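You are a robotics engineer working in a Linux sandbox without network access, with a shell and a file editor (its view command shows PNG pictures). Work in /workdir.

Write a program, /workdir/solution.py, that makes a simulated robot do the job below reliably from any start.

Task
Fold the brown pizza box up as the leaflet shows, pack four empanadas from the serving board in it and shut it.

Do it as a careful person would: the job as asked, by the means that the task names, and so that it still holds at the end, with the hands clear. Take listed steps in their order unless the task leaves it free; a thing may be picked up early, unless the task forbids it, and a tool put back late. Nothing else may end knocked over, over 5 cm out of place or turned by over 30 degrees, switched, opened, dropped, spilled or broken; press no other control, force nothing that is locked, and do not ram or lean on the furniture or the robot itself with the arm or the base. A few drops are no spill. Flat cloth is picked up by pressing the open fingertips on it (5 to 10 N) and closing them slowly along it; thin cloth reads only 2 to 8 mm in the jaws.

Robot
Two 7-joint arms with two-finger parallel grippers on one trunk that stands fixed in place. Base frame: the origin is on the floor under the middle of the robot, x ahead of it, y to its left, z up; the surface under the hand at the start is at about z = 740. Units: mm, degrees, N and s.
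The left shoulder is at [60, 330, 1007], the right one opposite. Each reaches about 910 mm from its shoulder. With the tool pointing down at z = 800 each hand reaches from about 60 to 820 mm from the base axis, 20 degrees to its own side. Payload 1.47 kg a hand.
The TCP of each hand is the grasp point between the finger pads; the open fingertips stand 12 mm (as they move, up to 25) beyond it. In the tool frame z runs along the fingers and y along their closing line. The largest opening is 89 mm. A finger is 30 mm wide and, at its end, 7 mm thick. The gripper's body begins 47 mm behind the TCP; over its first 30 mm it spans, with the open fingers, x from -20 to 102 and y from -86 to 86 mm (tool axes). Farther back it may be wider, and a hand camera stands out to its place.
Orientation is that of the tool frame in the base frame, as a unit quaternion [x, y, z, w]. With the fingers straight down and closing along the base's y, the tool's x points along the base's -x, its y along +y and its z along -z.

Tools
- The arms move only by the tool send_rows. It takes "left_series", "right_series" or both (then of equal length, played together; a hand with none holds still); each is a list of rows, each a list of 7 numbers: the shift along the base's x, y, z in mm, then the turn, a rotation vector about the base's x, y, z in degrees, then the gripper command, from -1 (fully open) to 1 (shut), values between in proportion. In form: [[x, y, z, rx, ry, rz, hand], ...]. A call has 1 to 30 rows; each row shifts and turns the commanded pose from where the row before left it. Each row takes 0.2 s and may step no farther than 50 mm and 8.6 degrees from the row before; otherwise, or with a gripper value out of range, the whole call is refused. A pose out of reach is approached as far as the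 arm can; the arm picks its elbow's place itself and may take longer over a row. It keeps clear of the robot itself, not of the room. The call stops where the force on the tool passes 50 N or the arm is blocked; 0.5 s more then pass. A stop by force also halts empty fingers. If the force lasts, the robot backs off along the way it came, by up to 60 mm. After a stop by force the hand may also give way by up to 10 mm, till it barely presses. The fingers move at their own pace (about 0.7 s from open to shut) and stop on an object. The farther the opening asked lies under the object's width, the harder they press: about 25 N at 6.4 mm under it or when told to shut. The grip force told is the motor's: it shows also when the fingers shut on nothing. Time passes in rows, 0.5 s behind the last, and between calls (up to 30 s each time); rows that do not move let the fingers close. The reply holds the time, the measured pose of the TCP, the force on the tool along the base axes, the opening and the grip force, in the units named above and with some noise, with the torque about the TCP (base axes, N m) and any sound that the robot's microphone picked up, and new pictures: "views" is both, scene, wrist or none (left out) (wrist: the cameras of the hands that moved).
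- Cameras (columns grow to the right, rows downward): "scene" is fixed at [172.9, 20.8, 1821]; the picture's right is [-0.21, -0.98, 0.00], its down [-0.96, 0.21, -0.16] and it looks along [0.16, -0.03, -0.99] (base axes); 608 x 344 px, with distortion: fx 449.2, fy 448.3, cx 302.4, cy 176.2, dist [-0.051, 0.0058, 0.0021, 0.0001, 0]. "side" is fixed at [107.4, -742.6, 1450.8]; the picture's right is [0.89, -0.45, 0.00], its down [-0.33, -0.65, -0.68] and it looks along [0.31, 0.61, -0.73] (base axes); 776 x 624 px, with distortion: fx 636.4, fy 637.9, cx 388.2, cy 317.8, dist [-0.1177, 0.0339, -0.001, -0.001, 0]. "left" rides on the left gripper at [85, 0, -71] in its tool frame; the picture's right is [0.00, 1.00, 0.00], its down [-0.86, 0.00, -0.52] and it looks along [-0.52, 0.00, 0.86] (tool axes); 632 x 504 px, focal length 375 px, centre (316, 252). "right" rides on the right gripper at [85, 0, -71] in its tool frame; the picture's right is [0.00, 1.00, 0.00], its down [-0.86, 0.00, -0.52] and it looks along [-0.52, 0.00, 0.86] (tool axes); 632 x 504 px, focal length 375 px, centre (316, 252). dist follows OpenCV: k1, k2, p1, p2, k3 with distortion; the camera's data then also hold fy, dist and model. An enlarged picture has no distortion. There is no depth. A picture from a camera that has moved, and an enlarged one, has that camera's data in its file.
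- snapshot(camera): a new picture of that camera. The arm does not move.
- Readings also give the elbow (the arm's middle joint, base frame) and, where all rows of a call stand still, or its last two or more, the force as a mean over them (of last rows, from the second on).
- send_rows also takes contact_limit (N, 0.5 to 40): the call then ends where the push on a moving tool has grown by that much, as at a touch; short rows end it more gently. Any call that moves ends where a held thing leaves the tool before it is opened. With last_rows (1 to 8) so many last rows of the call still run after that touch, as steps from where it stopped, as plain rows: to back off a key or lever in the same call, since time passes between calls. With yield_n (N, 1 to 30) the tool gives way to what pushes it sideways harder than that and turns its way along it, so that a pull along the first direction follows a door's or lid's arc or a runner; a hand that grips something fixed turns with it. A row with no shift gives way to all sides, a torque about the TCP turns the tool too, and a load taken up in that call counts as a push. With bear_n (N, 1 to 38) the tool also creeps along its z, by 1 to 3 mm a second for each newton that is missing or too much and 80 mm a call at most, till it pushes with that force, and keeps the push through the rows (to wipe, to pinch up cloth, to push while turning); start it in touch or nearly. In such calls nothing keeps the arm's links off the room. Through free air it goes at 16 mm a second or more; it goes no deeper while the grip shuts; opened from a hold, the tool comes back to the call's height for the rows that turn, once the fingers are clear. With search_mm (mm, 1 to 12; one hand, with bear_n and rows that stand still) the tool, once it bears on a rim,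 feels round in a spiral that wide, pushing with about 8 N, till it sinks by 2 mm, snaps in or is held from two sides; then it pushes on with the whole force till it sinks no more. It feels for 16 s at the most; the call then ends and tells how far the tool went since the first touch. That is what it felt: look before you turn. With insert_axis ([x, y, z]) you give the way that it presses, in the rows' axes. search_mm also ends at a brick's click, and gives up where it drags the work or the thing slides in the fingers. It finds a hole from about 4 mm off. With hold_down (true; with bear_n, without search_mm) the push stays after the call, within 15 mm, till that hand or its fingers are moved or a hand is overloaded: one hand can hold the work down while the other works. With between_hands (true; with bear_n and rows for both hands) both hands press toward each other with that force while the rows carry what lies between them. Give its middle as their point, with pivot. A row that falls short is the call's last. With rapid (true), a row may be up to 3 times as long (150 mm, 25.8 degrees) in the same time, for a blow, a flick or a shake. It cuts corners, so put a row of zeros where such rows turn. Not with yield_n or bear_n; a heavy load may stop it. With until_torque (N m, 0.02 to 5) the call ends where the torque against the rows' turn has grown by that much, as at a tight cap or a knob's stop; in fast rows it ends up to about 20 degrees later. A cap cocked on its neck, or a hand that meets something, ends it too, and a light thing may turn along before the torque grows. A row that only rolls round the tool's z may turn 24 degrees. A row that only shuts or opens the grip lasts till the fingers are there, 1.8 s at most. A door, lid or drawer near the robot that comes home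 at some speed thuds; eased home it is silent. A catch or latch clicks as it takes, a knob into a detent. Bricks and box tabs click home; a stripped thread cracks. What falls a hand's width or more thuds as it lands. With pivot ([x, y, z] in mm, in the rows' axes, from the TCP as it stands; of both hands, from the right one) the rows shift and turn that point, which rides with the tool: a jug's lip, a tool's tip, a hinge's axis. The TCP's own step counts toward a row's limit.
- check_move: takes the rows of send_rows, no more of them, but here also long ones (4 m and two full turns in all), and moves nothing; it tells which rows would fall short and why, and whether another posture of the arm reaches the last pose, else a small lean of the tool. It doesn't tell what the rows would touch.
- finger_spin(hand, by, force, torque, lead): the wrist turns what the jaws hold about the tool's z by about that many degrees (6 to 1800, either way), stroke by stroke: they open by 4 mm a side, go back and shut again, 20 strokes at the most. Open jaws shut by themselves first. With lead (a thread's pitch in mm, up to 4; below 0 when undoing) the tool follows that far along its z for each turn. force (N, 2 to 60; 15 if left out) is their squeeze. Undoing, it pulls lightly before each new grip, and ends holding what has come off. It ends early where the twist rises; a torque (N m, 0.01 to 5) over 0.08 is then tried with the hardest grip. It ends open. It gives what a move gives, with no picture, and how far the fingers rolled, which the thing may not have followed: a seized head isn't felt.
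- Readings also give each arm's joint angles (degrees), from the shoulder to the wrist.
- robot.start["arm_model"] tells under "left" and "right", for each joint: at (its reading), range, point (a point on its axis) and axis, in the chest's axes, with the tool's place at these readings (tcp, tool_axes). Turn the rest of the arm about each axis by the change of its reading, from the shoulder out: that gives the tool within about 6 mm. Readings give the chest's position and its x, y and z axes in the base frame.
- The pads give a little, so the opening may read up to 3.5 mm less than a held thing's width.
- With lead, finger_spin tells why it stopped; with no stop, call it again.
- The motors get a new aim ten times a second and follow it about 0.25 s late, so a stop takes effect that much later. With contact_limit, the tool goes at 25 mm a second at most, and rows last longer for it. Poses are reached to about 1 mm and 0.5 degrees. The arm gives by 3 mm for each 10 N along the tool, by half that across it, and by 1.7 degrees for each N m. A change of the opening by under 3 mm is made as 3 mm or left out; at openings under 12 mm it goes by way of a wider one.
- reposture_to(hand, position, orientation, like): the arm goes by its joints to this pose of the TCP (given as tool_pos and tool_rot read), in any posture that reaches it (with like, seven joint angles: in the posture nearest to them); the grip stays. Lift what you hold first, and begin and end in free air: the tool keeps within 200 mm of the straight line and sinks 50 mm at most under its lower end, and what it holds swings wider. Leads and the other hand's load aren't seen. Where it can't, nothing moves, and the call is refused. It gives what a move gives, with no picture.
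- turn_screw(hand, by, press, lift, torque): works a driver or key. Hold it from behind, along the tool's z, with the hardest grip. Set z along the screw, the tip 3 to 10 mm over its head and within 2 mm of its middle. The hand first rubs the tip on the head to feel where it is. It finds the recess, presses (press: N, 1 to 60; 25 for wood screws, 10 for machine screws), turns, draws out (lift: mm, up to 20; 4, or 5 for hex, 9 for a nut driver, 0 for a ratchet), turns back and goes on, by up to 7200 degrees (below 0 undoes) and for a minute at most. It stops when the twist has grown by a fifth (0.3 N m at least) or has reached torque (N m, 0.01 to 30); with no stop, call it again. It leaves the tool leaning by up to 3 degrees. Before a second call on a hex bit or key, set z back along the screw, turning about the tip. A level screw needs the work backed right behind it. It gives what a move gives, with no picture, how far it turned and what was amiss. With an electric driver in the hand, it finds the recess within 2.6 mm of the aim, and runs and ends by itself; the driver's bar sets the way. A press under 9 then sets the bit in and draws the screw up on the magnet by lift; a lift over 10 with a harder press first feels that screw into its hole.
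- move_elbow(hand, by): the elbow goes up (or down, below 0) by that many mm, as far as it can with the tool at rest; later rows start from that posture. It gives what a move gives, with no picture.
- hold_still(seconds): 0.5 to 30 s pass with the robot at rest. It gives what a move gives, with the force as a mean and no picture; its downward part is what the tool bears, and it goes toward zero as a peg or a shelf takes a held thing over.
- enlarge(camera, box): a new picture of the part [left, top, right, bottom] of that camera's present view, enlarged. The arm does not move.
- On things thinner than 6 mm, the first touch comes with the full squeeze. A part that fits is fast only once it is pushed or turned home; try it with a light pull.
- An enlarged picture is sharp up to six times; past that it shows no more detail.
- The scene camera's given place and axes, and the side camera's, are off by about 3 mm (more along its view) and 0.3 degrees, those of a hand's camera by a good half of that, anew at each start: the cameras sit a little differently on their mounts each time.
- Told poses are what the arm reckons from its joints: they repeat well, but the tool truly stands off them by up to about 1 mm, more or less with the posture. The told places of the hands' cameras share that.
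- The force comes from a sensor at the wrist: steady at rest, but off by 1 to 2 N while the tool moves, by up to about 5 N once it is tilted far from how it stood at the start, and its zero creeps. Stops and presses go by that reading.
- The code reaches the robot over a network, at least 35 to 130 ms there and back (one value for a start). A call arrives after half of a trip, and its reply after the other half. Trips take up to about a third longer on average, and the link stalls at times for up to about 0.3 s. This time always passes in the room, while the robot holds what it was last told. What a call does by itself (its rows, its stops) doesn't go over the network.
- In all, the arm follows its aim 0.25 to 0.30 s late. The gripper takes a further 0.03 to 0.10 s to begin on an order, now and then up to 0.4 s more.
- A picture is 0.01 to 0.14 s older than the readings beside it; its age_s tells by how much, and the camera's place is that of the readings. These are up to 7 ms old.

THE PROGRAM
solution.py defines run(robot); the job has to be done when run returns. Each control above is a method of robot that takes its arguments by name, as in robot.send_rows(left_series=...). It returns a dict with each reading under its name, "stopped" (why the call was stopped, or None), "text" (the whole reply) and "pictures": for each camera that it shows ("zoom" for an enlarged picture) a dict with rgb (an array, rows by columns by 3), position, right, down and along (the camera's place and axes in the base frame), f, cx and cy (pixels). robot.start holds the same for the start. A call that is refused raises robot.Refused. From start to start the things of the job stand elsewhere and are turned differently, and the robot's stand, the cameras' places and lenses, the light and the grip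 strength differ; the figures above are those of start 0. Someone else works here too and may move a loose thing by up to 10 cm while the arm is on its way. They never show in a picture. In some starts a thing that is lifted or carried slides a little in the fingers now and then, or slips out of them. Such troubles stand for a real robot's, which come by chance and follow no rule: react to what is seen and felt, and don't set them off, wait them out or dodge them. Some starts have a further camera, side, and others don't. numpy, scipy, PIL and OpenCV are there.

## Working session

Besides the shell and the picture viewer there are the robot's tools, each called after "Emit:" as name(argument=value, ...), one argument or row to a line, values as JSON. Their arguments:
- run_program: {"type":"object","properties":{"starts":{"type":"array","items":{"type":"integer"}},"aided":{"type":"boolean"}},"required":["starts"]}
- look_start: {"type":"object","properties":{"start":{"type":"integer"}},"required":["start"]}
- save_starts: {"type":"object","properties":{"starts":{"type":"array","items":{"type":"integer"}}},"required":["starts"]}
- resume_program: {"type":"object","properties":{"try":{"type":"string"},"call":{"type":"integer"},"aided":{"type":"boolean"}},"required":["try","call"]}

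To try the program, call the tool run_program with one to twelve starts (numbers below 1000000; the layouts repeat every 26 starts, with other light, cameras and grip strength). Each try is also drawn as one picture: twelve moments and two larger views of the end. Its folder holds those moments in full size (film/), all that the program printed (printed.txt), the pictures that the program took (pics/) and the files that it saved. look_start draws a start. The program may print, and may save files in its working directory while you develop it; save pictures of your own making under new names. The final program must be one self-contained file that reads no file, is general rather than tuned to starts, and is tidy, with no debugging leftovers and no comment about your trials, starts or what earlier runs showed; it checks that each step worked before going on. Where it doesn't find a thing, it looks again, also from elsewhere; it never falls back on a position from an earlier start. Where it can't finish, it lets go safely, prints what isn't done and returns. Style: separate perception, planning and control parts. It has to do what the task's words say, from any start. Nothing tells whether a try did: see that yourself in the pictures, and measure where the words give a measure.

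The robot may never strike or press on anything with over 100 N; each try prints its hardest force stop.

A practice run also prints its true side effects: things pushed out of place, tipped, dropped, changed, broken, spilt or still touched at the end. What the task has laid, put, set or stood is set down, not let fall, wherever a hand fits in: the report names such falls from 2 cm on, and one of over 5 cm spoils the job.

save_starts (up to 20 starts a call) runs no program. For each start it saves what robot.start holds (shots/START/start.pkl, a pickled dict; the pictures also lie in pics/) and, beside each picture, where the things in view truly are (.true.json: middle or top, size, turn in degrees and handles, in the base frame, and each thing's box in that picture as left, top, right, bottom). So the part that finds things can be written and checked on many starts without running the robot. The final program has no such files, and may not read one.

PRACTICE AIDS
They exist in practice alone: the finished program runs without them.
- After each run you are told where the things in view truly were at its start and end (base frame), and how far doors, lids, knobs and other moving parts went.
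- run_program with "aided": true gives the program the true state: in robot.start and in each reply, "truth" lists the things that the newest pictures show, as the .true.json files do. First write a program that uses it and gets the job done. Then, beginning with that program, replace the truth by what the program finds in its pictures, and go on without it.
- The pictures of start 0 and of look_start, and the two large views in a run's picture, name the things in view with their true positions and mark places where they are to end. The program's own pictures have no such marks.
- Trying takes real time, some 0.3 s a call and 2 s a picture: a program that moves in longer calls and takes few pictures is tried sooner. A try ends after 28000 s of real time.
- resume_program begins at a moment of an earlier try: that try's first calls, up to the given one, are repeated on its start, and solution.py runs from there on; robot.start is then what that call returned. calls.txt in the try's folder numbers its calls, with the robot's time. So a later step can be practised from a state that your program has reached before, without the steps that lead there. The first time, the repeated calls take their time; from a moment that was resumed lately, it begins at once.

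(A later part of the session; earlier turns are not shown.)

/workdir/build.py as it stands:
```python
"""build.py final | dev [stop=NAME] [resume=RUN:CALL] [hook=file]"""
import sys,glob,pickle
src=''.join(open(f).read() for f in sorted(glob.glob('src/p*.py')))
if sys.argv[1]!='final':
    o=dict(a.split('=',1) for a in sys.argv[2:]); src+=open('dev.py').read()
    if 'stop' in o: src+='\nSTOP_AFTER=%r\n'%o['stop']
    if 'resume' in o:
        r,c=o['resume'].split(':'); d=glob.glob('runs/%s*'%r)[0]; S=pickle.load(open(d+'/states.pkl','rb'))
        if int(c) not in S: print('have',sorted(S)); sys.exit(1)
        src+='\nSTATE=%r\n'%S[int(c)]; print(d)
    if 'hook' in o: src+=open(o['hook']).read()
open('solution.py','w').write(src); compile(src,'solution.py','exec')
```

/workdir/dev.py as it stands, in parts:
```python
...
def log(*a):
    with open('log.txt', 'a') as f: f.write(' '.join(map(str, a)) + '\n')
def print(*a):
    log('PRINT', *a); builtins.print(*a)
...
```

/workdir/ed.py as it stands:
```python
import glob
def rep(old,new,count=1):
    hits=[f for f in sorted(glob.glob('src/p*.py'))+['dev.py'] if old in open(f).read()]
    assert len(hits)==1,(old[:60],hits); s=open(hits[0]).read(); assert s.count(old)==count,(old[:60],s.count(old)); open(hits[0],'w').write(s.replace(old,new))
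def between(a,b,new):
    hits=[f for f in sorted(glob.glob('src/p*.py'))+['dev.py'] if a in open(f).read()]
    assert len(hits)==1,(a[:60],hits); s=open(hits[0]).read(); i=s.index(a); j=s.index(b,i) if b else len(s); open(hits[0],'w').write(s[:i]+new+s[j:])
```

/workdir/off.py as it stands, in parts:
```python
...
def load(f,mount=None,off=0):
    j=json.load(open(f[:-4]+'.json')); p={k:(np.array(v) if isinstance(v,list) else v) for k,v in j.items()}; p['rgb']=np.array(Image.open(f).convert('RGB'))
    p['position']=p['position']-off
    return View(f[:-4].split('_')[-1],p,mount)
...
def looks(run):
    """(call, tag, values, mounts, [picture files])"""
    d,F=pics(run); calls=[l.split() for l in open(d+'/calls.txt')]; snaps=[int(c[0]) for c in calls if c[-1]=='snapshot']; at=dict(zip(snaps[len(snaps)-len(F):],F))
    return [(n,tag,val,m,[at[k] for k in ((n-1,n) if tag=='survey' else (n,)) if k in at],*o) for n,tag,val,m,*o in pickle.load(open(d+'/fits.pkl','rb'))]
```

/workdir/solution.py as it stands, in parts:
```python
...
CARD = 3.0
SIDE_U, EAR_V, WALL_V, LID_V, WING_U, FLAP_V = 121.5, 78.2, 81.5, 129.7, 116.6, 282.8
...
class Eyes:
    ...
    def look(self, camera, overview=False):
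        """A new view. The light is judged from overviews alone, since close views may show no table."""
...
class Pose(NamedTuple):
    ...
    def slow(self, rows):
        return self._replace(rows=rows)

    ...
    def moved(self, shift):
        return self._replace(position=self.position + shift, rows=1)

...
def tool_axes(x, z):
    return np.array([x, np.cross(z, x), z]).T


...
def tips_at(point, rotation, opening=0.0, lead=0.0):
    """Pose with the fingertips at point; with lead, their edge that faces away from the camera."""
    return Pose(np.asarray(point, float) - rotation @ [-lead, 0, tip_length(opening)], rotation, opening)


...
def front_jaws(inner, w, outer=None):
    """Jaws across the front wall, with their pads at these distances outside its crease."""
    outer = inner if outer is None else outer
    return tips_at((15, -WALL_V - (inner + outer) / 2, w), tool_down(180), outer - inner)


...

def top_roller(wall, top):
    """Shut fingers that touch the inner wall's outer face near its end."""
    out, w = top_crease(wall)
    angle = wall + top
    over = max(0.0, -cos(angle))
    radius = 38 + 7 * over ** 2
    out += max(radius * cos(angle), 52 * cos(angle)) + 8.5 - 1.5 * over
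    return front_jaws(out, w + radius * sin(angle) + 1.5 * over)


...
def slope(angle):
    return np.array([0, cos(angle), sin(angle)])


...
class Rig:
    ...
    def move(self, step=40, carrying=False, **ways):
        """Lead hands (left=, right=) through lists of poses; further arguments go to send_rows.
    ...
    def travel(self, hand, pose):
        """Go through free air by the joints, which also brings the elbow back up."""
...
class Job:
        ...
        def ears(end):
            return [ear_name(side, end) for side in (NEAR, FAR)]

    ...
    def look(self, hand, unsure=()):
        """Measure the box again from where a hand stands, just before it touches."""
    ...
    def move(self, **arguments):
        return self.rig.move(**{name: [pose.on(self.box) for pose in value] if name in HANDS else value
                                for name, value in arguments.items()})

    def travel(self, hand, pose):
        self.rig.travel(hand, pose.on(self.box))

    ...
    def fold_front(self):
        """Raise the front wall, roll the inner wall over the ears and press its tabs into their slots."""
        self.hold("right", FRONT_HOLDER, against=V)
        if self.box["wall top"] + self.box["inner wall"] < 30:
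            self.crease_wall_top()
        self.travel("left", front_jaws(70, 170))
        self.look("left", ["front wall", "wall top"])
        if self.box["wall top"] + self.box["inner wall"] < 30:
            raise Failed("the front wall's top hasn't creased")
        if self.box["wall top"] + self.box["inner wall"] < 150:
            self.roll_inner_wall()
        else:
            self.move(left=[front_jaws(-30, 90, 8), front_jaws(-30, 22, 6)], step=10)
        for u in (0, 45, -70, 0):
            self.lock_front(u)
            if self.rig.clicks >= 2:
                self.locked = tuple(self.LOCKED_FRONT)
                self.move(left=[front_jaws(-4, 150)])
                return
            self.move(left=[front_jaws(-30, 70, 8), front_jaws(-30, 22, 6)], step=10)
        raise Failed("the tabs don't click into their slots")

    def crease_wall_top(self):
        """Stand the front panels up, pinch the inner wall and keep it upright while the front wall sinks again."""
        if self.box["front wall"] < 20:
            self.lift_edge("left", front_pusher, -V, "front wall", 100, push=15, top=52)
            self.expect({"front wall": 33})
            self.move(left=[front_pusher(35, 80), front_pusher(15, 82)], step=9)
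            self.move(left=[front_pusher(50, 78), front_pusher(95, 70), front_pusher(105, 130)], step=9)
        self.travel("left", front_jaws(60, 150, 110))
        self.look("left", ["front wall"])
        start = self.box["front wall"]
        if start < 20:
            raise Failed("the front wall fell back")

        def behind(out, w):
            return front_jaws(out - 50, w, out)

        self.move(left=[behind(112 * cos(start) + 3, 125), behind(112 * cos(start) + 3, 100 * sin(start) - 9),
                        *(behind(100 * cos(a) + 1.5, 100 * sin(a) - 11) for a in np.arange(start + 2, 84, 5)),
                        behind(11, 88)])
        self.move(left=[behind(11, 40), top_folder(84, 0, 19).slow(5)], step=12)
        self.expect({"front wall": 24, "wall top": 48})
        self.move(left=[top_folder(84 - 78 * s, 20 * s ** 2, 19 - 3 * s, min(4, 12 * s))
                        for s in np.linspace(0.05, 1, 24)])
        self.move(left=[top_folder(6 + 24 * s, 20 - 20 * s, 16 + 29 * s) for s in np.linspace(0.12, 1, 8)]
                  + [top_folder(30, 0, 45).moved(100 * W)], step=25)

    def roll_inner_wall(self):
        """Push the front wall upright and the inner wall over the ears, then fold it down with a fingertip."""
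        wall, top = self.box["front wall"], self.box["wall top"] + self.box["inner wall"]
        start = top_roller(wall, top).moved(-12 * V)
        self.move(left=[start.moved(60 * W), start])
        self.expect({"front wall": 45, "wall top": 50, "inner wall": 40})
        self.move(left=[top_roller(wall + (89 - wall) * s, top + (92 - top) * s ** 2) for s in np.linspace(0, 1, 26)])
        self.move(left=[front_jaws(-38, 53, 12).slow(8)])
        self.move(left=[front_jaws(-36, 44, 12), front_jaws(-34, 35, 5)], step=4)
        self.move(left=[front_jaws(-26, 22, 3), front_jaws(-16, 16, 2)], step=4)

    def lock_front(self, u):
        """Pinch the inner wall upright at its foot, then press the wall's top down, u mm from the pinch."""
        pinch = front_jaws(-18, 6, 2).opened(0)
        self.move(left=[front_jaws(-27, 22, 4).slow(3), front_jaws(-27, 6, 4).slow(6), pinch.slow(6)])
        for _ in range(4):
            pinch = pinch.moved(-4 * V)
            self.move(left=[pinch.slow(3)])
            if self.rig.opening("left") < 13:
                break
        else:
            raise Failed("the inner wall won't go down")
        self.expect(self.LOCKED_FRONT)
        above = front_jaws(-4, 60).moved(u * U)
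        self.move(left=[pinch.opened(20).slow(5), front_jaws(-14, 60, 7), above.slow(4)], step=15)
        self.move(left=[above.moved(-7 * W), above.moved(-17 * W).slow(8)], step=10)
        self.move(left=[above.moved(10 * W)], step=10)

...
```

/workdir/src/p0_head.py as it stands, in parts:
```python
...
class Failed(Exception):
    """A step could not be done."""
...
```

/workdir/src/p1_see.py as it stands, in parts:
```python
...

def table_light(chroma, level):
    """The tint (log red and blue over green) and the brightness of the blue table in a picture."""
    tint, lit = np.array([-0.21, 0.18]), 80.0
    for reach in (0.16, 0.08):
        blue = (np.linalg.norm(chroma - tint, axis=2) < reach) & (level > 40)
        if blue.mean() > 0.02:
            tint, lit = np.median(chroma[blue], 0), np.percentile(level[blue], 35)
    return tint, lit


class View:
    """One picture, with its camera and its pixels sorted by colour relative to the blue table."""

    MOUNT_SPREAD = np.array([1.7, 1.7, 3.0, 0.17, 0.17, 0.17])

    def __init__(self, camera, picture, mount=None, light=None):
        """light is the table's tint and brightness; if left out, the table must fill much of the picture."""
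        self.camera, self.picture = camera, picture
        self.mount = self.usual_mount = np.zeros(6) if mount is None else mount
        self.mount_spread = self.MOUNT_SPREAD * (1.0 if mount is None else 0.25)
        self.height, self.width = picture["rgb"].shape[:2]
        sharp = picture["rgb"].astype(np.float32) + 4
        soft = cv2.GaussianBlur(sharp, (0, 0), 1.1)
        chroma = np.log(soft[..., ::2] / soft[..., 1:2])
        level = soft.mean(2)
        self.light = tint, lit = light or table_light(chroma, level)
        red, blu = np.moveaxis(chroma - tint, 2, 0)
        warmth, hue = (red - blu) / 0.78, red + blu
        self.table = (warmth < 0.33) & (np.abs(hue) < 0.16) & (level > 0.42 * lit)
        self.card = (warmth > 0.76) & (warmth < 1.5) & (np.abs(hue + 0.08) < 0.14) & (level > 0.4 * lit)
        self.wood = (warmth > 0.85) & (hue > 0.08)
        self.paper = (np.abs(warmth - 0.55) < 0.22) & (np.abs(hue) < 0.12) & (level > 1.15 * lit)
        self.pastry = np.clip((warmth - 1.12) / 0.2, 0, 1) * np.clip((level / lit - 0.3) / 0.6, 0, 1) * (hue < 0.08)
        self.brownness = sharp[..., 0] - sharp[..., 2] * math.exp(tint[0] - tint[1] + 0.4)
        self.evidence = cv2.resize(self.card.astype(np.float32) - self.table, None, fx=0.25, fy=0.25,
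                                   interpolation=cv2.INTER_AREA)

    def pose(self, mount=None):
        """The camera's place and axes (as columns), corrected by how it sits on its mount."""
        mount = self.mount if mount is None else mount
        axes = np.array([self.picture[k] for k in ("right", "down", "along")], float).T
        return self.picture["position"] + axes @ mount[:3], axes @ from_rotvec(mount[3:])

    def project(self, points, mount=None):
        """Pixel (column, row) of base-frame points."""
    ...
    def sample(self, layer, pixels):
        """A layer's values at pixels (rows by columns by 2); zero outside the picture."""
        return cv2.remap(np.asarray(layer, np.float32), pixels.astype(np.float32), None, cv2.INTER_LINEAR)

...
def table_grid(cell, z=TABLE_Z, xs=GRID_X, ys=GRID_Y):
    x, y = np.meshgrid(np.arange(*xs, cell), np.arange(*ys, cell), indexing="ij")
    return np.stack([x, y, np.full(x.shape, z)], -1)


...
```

View /workdir/my/m.png

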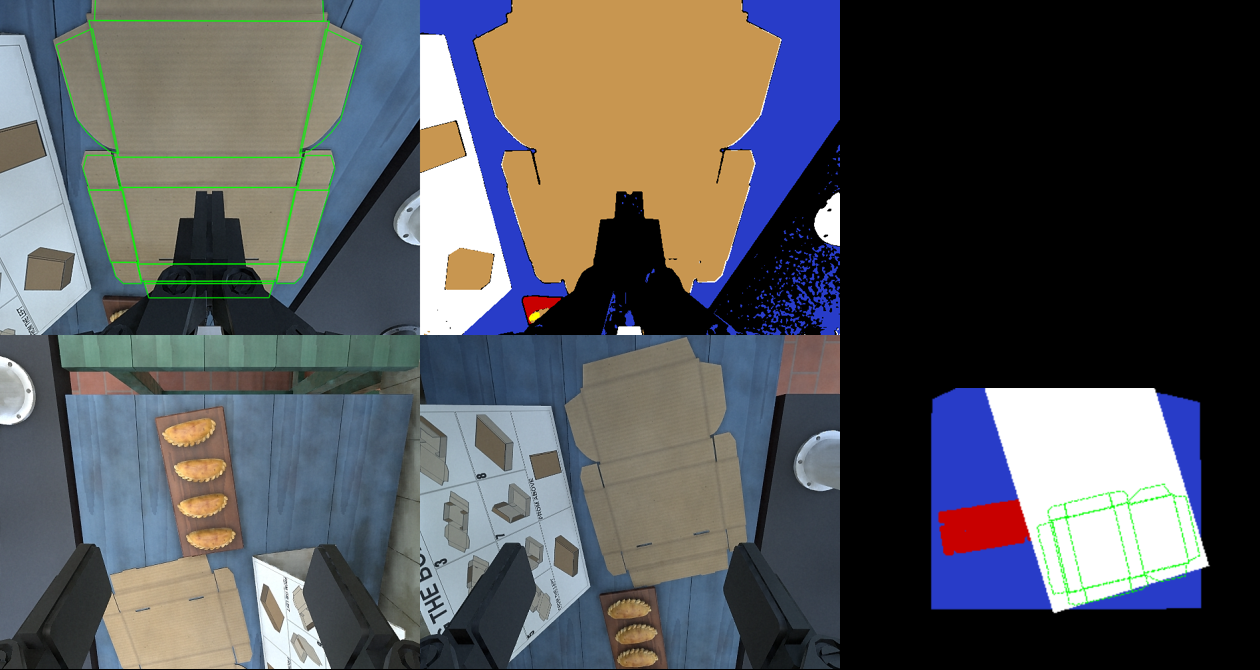

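```bash
cd /workdir; cat > /tmp/e.py <<'E'
from ed import *
between('''def table_light(chroma, level):''','''class View:''','')
rep("self.light = tint, lit = light or table_light(chroma, level)","self.light = tint, lit = light or self.table_light(chroma, level)")
rep('''    def pose(self, mount=None):''','''    def table_light(self, chroma, level):
        """The tint (log red and blue over green) and brightness of the table, the bluest thing in the work area."""
        pixels = self.project(table_grid(5, xs=(380, 720), ys=(-520, 420)))
        chroma, level = self.sample(chroma, pixels), self.sample(level, pixels)
        chroma, level = chroma[level > 45], level[level > 45]
        if len(level) < 200:
            raise Failed(f"the {self.camera} camera doesn't show the table")
        blueness = chroma[:, 1] - chroma[:, 0]
        blue = blueness >= np.percentile(blueness, 85)
        for _ in range(3):
            tint = np.median(chroma[blue], 0)
            blue = np.linalg.norm(chroma - tint, axis=1) < 0.08
        return tint, np.percentile(level[blue], 35)

    def pose(self, mount=None):''')
E
python3 /tmp/e.py; cat > t8.py <<'E'
from off import *
for d in sorted(glob.glob('runs/03[6-9]_*')):
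    run=d[5:]
    try: L=[l for l in looks(run) if l[1]=='survey']
    except Exception as e: continue
    out={'left':[],'right':[]}
    for l in L[::2]:
        for f in l[4]:
            if f[:-4].split('_')[-1] in out:
                v=load(f); out[v.camera].append([*v.light[0],v.light[1]])
    print(run,*('%s %s..%s'%(k,np.round(np.min(o,0),2).tolist(),np.round(np.max(o,0),2).tolist()) for k,o in out.items() if o))
o=[]
for i in range(26):
    s=pickle.load(open(f'shots/{i}/start.pkl','rb')); v=View('scene',s['pictures']['scene']); o.append('%.2f,%.2f,%.0f'%(*v.light[0],v.light[1]))
print(*o)
E
python3 t8.py | sed -E 's/(\.[0-9]{2})[0-9]+/\1/g'; python3 build.py dev stop=locking resume=039_start15:146
```

```text
036_start0 left [-0.23, 0.18, 92.88]..[-0.23, 0.18, 99.16] right [-0.23, 0.21, 89.05]..[-0.21, 0.21, 106.08]
036_start15 left [-0.18, 0.15, 86.62]..[-0.18, 0.17, 89.62] right [-0.18, 0.12, 87.91]..[-0.17, 0.15, 94.68]
036_start4 left [-0.20, 0.15, 86.40]..[-0.20, 0.15, 99.72] right [-0.18, 0.15, 80.84]..[-0.18, 0.17, 89.12]
037_start0 left [-0.23, 0.18, 85.83]..[-0.23, 0.20, 97.51] right [-0.21, 0.18, 94.61]..[-0.20, 0.21, 114.62]
037_start15 left [-0.18, 0.15, 89.66]..[-0.18, 0.17, 102.91] right [-0.18, 0.14, 88.81]..[-0.17, 0.15, 97.77]
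037_start24 left [-0.23, 0.15, 91.51]..[-0.23, 0.15, 93.75] right [-0.25, 0.20, 109.98]..[-0.25, 0.20, 117.80]
037_start4 left [-0.20, 0.15, 79.79]..[-0.20, 0.17, 99.87] right [-0.18, 0.15, 81.26]..[-0.18, 0.17, 90.23]
038_start0 left [-0.23, 0.18, 84.06]..[-0.23, 0.18, 99.37] right [-0.21, 0.18, 93.72]..[-0.21, 0.21, 112.44]
038_start15 left [-0.18, 0.15, 89.61]..[-0.18, 0.17, 94.13] right [-0.18, 0.14, 88.41]..[-0.17, 0.15, 99.48]
038_start24 left [-0.23, 0.15, 91.51]..[-0.21, 0.15, 99.48] right [-0.25, 0.20, 105.73]..[-0.25, 0.20, 114.26]
038_start4 left [-0.20, 0.15, 85.43]..[-0.20, 0.17, 99.55] right [-0.18, 0.15, 82.59]..[-0.18, 0.17, 95.91]
038_start7 left [-0.20, 0.18, 78.86]..[-0.20, 0.18, 86.15] right [-0.23, 0.18, 75.98]..[-0.21, 0.20, 83.40]
039_start0 left [-0.23, 0.18, 92.37]..[-0.23, 0.18, 97.65] right [-0.21, 0.20, 103.05]..[-0.21, 0.21, 107.48]
039_start15 left [-0.18, 0.15, 89.66]..[-0.18, 0.17, 102.81] right [-0.18, 0.14, 87.94]..[-0.17, 0.15, 95.69]
039_start2 left [-0.18, 0.11, 84.80]..[-0.17, 0.12, 93.83] right [-0.23, 0.15, 83.59]..[-0.21, 0.15, 100.86]
039_start24 left [-0.23, 0.15, 86.72]..[-0.21, 0.15, 95.38] right [-0.25, 0.20, 106.34]..[-0.25, 0.21, 109.98]
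039_start25 left [-0.23, 0.18, 100.38]..[-0.21, 0.18, 112.01] right [-0.28, 0.23, 83.41]..[-0.28, 0.23, 85.77]
039_start7 left [-0.20, 0.18, 75.43]..[-0.20, 0.18, 79.84] right [-0.23, 0.18, 72.16]..[-0.23, 0.20, 81.41]
-0.25,0.19,82 -0.25,0.24,77 -0.17,0.12,87 -0.18,0.16,90 -0.18,0.17,83 -0.18,0.15,84 -0.15,0.17,72 -0.19,0.18,78 -0.23,0.18,78 -0.17,0.14,89 -0.11,0.10,115 -0.17,0.13,105 -0.15,0.14,96 -0.17,0.14,78 -0.11,0.12,83 -0.15,0.13,89 -0.18,0.12,88 -0.20,0.20,97 -0.06,0.09,125 -0.19,0.16,90 -0.21,0.17,73 -0.15,0.11,78 -0.20,0.14,83 -0.13,0.11,72 -0.24,0.19,97 -0.23,0.19,90
runs/039_start15
```

Emit:
resume_program(
  try="039_start15",
  call=146,
  aided=true,
)

```text
start 15: the program ran to its end; ended at 521 s after 120 calls; force stops 3, the hardest at 58 N; side effects: none; picture: runs/040_start15/film.png
truly, at the start (base frame, mm): brown pizza box middle [424.0, -174.0, 741.0], turned -175.0 degrees; empanada middle [411.0, 253.0, 766.0], turned -144.0 degrees; brown pizza box inside top [424.0, -176.0, 743.0], turned -175.0 degrees; empanada middle [355.0, 305.0, 766.0], turned -135.0 degrees; empanada middle [455.0, 190.0, 766.0], turned -137.0 degrees; empanada middle [508.0, 136.0, 766.0], turned -142.0 degrees; brown pizza box left side middle [569.0, -161.0, 741.0], turned to 0.0 degrees (shut 90.0, open 0.0); brown pizza box back wall middle [434.0, -279.0, 741.0], turned to -0.0 degrees (shut 90.0, open 0.0); brown pizza box left back ear middle [578.0, -266.0, 741.0], turned to 0.0 degrees (shut 90.0, open 0.0); brown pizza box front wall middle [415.0, -68.0, 741.0], turned to -0.0 degrees (shut 90.0, open 0.0); brown pizza box left front ear middle [560.0, -54.0, 741.0], turned to -0.0 degrees (shut 90.0, open 0.0); brown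 pizza box wall top middle [412.0, -41.0, 741.0], turned to -0.0 degrees (shut 90.0, open 0.0); serving board middle [431.0, 223.0, 746.0], turned -139.0 degrees; brown pizza box inner wall middle [410.0, -15.0, 741.0], turned to -0.0 degrees (shut 90.0, open 0.0); brown pizza box lid middle [442.0, -379.0, 741.0], turned to 0.0 degrees (shut 90.0, open 0.0); brown pizza box right side middle [279.0, -187.0, 741.0], turned to 0.0 degrees (shut 90.0, open 0.0)
truly, at the end (base frame, mm): brown pizza box middle [382.0, -175.0, 742.0], turned -168.0 degrees; empanada middle [411.0, 253.0, 766.0], turned -144.0 degrees; brown pizza box inside top [382.0, -176.0, 743.0], turned -168.0 degrees; empanada middle [355.0, 305.0, 766.0], turned -135.0 degrees; empanada middle [455.0, 190.0, 766.0], turned -137.0 degrees; empanada middle [508.0, 136.0, 766.0], turned -142.0 degrees; brown pizza box left back ear middle [493.0, -233.0, 767.0], turned to 86.7 degrees (shut 90.0, open 0.0); brown pizza box right back ear middle [305.0, -274.0, 767.0], turned to 84.1 degrees (shut 90.0, open 0.0); brown pizza box inner wall middle [361.0, -79.0, 794.0], turned to 47.2 degrees (shut 90.0, open 0.0); brown pizza box back wall middle [404.0, -278.0, 742.0], turned to 0.0 degrees (shut 90.0, open 0.0); brown pizza box left side middle [502.0, -149.0, 766.0], turned to 85.6 degrees (shut 90.0, open 0.0); brown pizza box right side middle [262.0, -200.0, 766.0], turned to 87.2 degrees (shut 90.0, open 0.0); brown pizza box wall top middle [357.0, -60.0, 777.0], turned to 55.8 degrees (shut 90.0, open 0.0); brown pizza box lid middle [425.0, -376.0, 741.0], turned to -0.0 degrees (shut 90.0, open 0.0); brown pizza box right front ear middle [273.0, -116.0, 767.0], turned to 85.5 degrees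 (shut 90.0, open 0.0); brown pizza box front wall middle [361.0, -77.0, 757.0], turned to 41.0 degrees (shut 90.0, open 0.0)
truly, parts that move: brown pizza box left side turns from 90 (shut) to 0 (open) degrees: 0 at the start, 0 to 160.7 on the way, 85.6 at the end; brown pizza box back wall turns from 90 (shut) to 0 (open) degrees: -0 at the start, -0 to 1.3 on the way, 0 at the end; brown pizza box left back ear turns from 90 (shut) to 0 (open) degrees: 0 at the start, -76.8 to 165.2 on the way, 86.7 at the end; brown pizza box front wall turns from 90 (shut) to 0 (open) degrees: -0 at the start, -0 to 90.7 on the way, 41 at the end; brown pizza box left front ear turns from 90 (shut) to 0 (open) degrees: -0 at the start, -76.8 to 165.6 on the way, 84.5 at the end; brown pizza box wall top turns from 90 (shut) to 0 (open) degrees: -0 at the start, -1.6 to 96.1 on the way, 55.8 at the end; brown pizza box inner wall turns from 90 (shut) to 0 (open) degrees: -0 at the start, -1.2 to 78.1 on the way, 47.2 at the end; brown pizza box lid turns from 90 (shut) to 0 (open) degrees: 0 at the start, 0 to 0 on the way, -0 at the end
Trouble with folding and locking the front wall: the inner wall won't go down
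Trouble with folding and locking the front wall: a move was cut short: stopped in row 6 (left hand): the force on the tool passed its limit at 58 N (the readings are from after the stop); the commanded pose is now the measured one
Trouble with folding and locking the front wall: a move was cut short: stopped in row 5 (left hand): the force on the tool passed its limit at 58 N (the readings are from after the stop); the commanded pose is now the measured one
Trouble with folding and locking the front wall: a move was cut short: stopped in row 5 (left hand): the force on the tool passed its limit at 58 N (the readings are from after the stop); the commanded pose is now the measured one
Not done: folding and locking the front wall
```

```bash
cd /workdir; cat > fl.sh <<'E'
#!/bin/bash
# fl.sh RUN STEPWORD NLINES : compact log from a step on
awk -v w="STEP.*$2" '$0 ~ w {p=1} p' runs/$1/log.txt | grep -v -E "lift_edge|travel|approach|hold<|let_go|release" | sed -E -e 's/ t[0-9]+ send/ /' -e 's/[nf]be=[0-9]+ ?//g' -e 's/<[a-z_]*//g' -e 's/STOP stopped in row ([0-9]+).*held thing.*/LEFT\1/' -e 's/ TRUE/ T/' -e 's/ o0.0//' | cut -c1-${W:-150} | head -${3:-30}
E
chmod +x fl.sh; ./fl.sh 040_start15 locking 36 | tail -31
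```

```text
  167 look box(378.3 -176.4 192.3) ns=84 fs=83 nfe=87 ffe=88 front=35 T(379.0 -176.0 192.0) || ns=83 fs=82 nfe=86 front=34
169 *14 crease_wall_top |l [15 -67 89] F[1 -2 1] o50.8 g1.1 nfe=88 ffe=87 front=79 top=6 inner=5 
170 *9 crease_wall_top |l [15 -94 39] F[1 -1 -0] o19.2 nfe=86 ffe=85 front=70 top=4 inner=4 
171 *24 crease_wall_top |l [15 -128 7] F[1 -3 6] o17.2 g1.4 ffe=84 front=3 top=92 inner=7 
172 *12 crease_wall_top |l [15 -137 123] F[-0 0 0] o45.2 fs=81 front=20 top=47 
  175 look box(379.6 -175.5 192.3) ns=84 fs=83 nfe=87 ffe=88 front=21 top=47 T(380.0 -175.0 192.0) || ns=83 fs=81 nfe=86 front=20 top=47
177 *4 roll_inner_wall |l [15 -167 53] F[-0 -0 0] 
178 *26 roll_inner_wall |l [15 -43 53] F[-0 -1 4] ns=88 nfe=101 ffe=104 front=88 top=84 inner=8 
179 *8 roll_inner_wall |l [15 -68 54] F[1 1 3] o50.0 nfe=88 ffe=88 front=76 top=91 
180 *6 roll_inner_wall |l [15 -65 46] F[4 -6 20] o42.8 g8.8 ns=89 nfe=93 ffe=94 front=91 top=90 
181 *6 roll_inner_wall |l [15 -80 25] F[4 -18 18] o48.4 ns=90 nfe=92 ffe=92 top=95 inner=59 
182 *15 lock_front |l [14 -77 10] F[2 -11 7] o58.8 g13.5 top=96 inner=60 
183 *3 lock_front |l [14 -77 12] F[-1 -2 4] o58.4 g13.8 inner=61 
184 *3 lock_front |l [14 -78 11] F[-2 4 2] o58.0 g14.2 nfe=90 ffe=90 front=90 top=94 inner=64 
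185 *3 lock_front |l [14 -81 12] F[-1 7 1] o56.4 g12.6 ns=89 front=89 top=90 inner=72 
186 *3 lock_front |l [15 -83 12] F[-1 11 0] o55.2 g10.5 top=86 inner=78 
PRINT Trouble with folding and locking the front wall: the inner wall won't go down
  195 survey box(377.9 -175.1 192.3) ns=89 fs=86 nfe=87 ffe=88 front=50 top=72 inner=40 T(379.0 -174.0 192.0) || 
  198 look box(378.6 -173.1 192.3) ns=88 fs=86 nfe=87 ffe=88 front=48 top=67 inner=39 T(379.0 -174.0 192.0) || ns=87 fs=86 nfe=86 front=52 top=56 inne
  206 look box(378.4 -174.5 191.8) ns=88 fs=86 nfe=87 ffe=88 front=53 top=59 inner=39 T(379.0 -174.0 192.0) || ns=87 fs=86 nfe=86 front=52 top=56 inne
208 *4 roll_inner_wall |l [15 -92 62] F[0 -0 0] ffe=84 
209 *26 roll_inner_wall |l [15 -45 51] F[-0 -1 2] nfe=90 ffe=97 front=71 top=61 inner=50 
210 *8 roll_inner_wall |l [14 -70 53] F[0 0 0] o49.6 nfe=86 ffe=84 front=41 top=59 
211 *6 roll_inner_wall |l [14 -70 45] F[4 -12 23] o42.4 g9.0 ns=90 nfe=92 ffe=92 front=40 top=73 inner=51 
212 *6 roll_inner_wall |l [14 -74 45] F[1 -1 4] o35.6 g1.3 |r [-2 67 6] F[0 -0 4] o89.2 ns=89 front=39 top=74 inner=50 STOP stopped in row 6 (left han
PRINT Trouble with folding and locking the front wall: a move was cut short: stopped in row 6 (left hand): the force on the tool passed its limit at 5
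  220 survey box(378.6 -175.3 192.2) ns=89 fs=85 nfe=87 ffe=89 front=40 top=63 inner=42 T(380.0 -175.0 192.0) || 
  223 look box(380.0 -173.0 192.2) ns=88 fs=86 nfe=87 ffe=89 front=43 top=60 inner=42 T(380.0 -175.0 192.0) || ns=87 fs=86 nfe=86 ffe=84 top=56 inner=
  231 look box(380.9 -173.2 192.2) ns=88 fs=86 nfe=87 ffe=89 front=43 top=60 inner=42 T(381.0 -175.0 192.0) || ns=87 fs=86 nfe=86 front=41 top=56 inne
233 *4 roll_inner_wall |l [15 -100 60] F[0 0 1] ffe=84 
234 *26 roll_inner_wall |l [15 -45 51] F[0 -1 2] nfe=87 ffe=98 front=71 top=61 inner=50 
```

```bash
cd /workdir
cat > /tmp/e.py <<'E'
from ed import *
rep("radius = 38 + 7 * over ** 2","radius = 38 + 5 * over ** 2")
between('''        self.move(left=[front_jaws(-38, 53, 12).slow(8)])''','''    def lock_front(self, u):''','''        self.move(left=[front_jaws(-36, 52, 28).slow(8)])
        self.move(left=[front_jaws(-36, 40, 28), front_jaws(-35, 35, 22)], step=3)
        self.move(left=[front_jaws(-33, 31, 5).slow(4)])

    def catch_inner_wall(self):
        """With both its creases soft already: push the front wall up with one finger, the other above the inner wall."""
        wall = self.box["front wall"]
        self.move(left=[top_catcher(wall, 45).moved([0, -12, 90]), top_catcher(wall, 45).moved(-12 * V)], step=20)
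        self.move(left=[top_catcher(wall + (88 - wall) * s, 45 - 20 * s) for s in np.linspace(0, 1, 12)])
        self.move(left=[top_catcher(88, 25, 42).slow(3), front_jaws(-33, 31, 4).slow(10)])

''')
rep('''def top_roller(wall, top):''','''def top_catcher(wall, lean, opening=50.0):
    """Jaws leaning away from the box, with the lower fingertip on the front wall's outer face."""
    tip = -WALL_V * V + CARD / 2 * W + 38 * slope(180 - wall) - CARD / 2 * slope(90 - wall)
    return tips_at(tip + 15 * U + opening / 2 * slope(lean), tool_axes(-U, -slope(90 + lean)), opening)


def top_roller(wall, top):''')
between('''        if self.box["wall top"] + self.box["inner wall"] < 30:
            self.crease_wall_top()''','''        for u in (0, 45, -70, 0):''','''        if self.rolled() < 30:
            self.crease_wall_top()
        self.travel("left", front_jaws(70, 170))
        self.look("left", ["front wall", "wall top"])
        if self.rolled() < 30:
            raise Failed("the front wall's top hasn't creased")
        if self.rolled() < 80:
            self.roll_inner_wall()
        elif self.rolled() < 150:
            self.catch_inner_wall()
        else:
            self.move(left=[front_jaws(-33, 90, 15), front_jaws(-33, 31, 15)], step=10)
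        self.move(left=[front_jaws(-26, 22, 3), front_jaws(-16, 16, 2)], step=4)
''')
rep('''    def crease_wall_top(self):''','''    def rolled(self):
        return self.box["wall top"] + self.box["inner wall"]

    def crease_wall_top(self):''')
rep('''wall, top = self.box["front wall"], self.box["wall top"] + self.box["inner wall"]''','''wall, top = self.box["front wall"], self.rolled()''')
rep('''"""Stand the front panels up, pinch the inner wall and keep it upright while the front wall sinks again."""''','''"""Stand the front panels up, then press the front wall down again while the inner wall stays upright."""''')
E
python3 /tmp/e.py; python3 build.py dev stop=near\ wing resume=039_start15:146 ; sed -i "s/^STOP_AFTER='near wing'/STOP_AFTER=\"lid's near wing\"/" solution.py; grep -n "^STOP_AFTER" solution.py
```

```text
runs/039_start15
1746:STOP_AFTER="lid's near wing"
```

Emit:
resume_program(
  try="039_start15",
  call=146,
  aided=true,
)

```text
start 15: the program ran to its end; ended at 553 s after 133 calls; force stops 0; side effects: none; picture: runs/041_start15/film.png
truly, at the start (base frame, mm): brown pizza box middle [424.0, -174.0, 741.0], turned -175.0 degrees; empanada middle [411.0, 253.0, 766.0], turned -144.0 degrees; brown pizza box inside top [424.0, -176.0, 743.0], turned -175.0 degrees; empanada middle [355.0, 305.0, 766.0], turned -135.0 degrees; empanada middle [455.0, 190.0, 766.0], turned -137.0 degrees; empanada middle [508.0, 136.0, 766.0], turned -142.0 degrees; brown pizza box left side middle [569.0, -161.0, 741.0], turned to 0.0 degrees (shut 90.0, open 0.0); brown pizza box back wall middle [434.0, -279.0, 741.0], turned to -0.0 degrees (shut 90.0, open 0.0); brown pizza box left back ear middle [578.0, -266.0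, 741.0], turned to 0.0 degrees (shut 90.0, open 0.0); brown pizza box front wall middle [415.0, -68.0, 741.0], turned to -0.0 degrees (shut 90.0, open 0.0); brown pizza box left front ear middle [560.0, -54.0, 741.0], turned to -0.0 degrees (shut 90.0, open 0.0); brown pizza box wall top middle [412.0, -41.0, 741.0], turned to -0.0 degrees (shut 90.0, open 0.0); serving board middle [431.0, 223.0, 746.0], turned -139.0 degrees; brown pizza box inner wall middle [410.0, -15.0, 741.0], turned to -0.0 degrees (shut 90.0, open 0.0); brown pizza box lid middle [442.0, -379.0, 741.0], turned to 0.0 degrees (shut 90.0, open 0.0); brown pizza box right side middle [279.0, -187.0, 741.0], turned to 0.0 degrees (shut 90.0, open 0.0)
truly, at the end (base frame, mm): brown pizza box middle [380.0, -176.0, 741.0], turned -168.0 degrees; empanada middle [411.0, 253.0, 766.0], turned -144.0 degrees; brown pizza box inside top [381.0, -178.0, 743.0], turned -168.0 degrees; empanada middle [355.0, 305.0, 766.0], turned -135.0 degrees; empanada middle [455.0, 190.0, 766.0], turned -137.0 degrees; empanada middle [508.0, 136.0, 766.0], turned -142.0 degrees; brown pizza box wall top middle [364.0, -100.0, 790.0], turned to 82.1 degrees (shut 90.0, open 0.0); brown pizza box inner wall middle [365.0, -103.0, 767.0], turned to 97.0 degrees (shut 90.0, open 0.0); brown pizza box front wall middle [363.0, -96.0, 766.0], turned to 89.4 degrees (shut 90.0, open 0.0); brown pizza box right side middle [261.0, -202.0, 766.0], turned to 89.2 degrees (shut 90.0, open 0.0); brown pizza box left side middle [500.0, -151.0, 766.0], turned to 89.0 degrees (shut 90.0, open 0.0); brown pizza box right back ear middle [305.0, -276.0, 766.0], turned to 84.3 degrees (shut 90.0, open 0.0); brown pizza box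 left back ear middle [490.0, -234.0, 766.0], turned to 86.9 degrees (shut 90.0, open 0.0); brown pizza box lid middle [418.0, -351.0, 818.0], turned to 13.7 degrees (shut 90.0, open 0.0); brown pizza box back wall middle [402.0, -277.0, 754.0], turned to 29.9 degrees (shut 90.0, open 0.0); brown pizza box right lid wing middle [302.0, -366.0, 834.0], turned to 89.8 degrees (shut 90.0, open 0.0)
truly, parts that move: brown pizza box left side turns from 90 (shut) to 0 (open) degrees: 0 at the start, 0 to 89 on the way, 89 at the end; brown pizza box back wall turns from 90 (shut) to 0 (open) degrees: -0 at the start, -0 to 84.4 on the way, 29.9 at the end; brown pizza box left back ear turns from 90 (shut) to 0 (open) degrees: 0 at the start, 0 to 86.9 on the way, 86.9 at the end; brown pizza box front wall turns from 90 (shut) to 0 (open) degrees: -0 at the start, -0 to 91.2 on the way, 89.4 at the end; brown pizza box left front ear turns from 90 (shut) to 0 (open) degrees: -0 at the start, -0 to 102 on the way, 89.6 at the end; brown pizza box wall top turns from 90 (shut) to 0 (open) degrees: -0 at the start, -0.4 to 97.7 on the way, 82.1 at the end; brown pizza box inner wall turns from 90 (shut) to 0 (open) degrees: -0 at the start, -1.1 to 106.6 on the way, 97 at the end; brown pizza box lid turns from 90 (shut) to 0 (open) degrees: 0 at the start, 0 to 22.2 on the way, 13.7 at the end
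The box is packed and shut.
```

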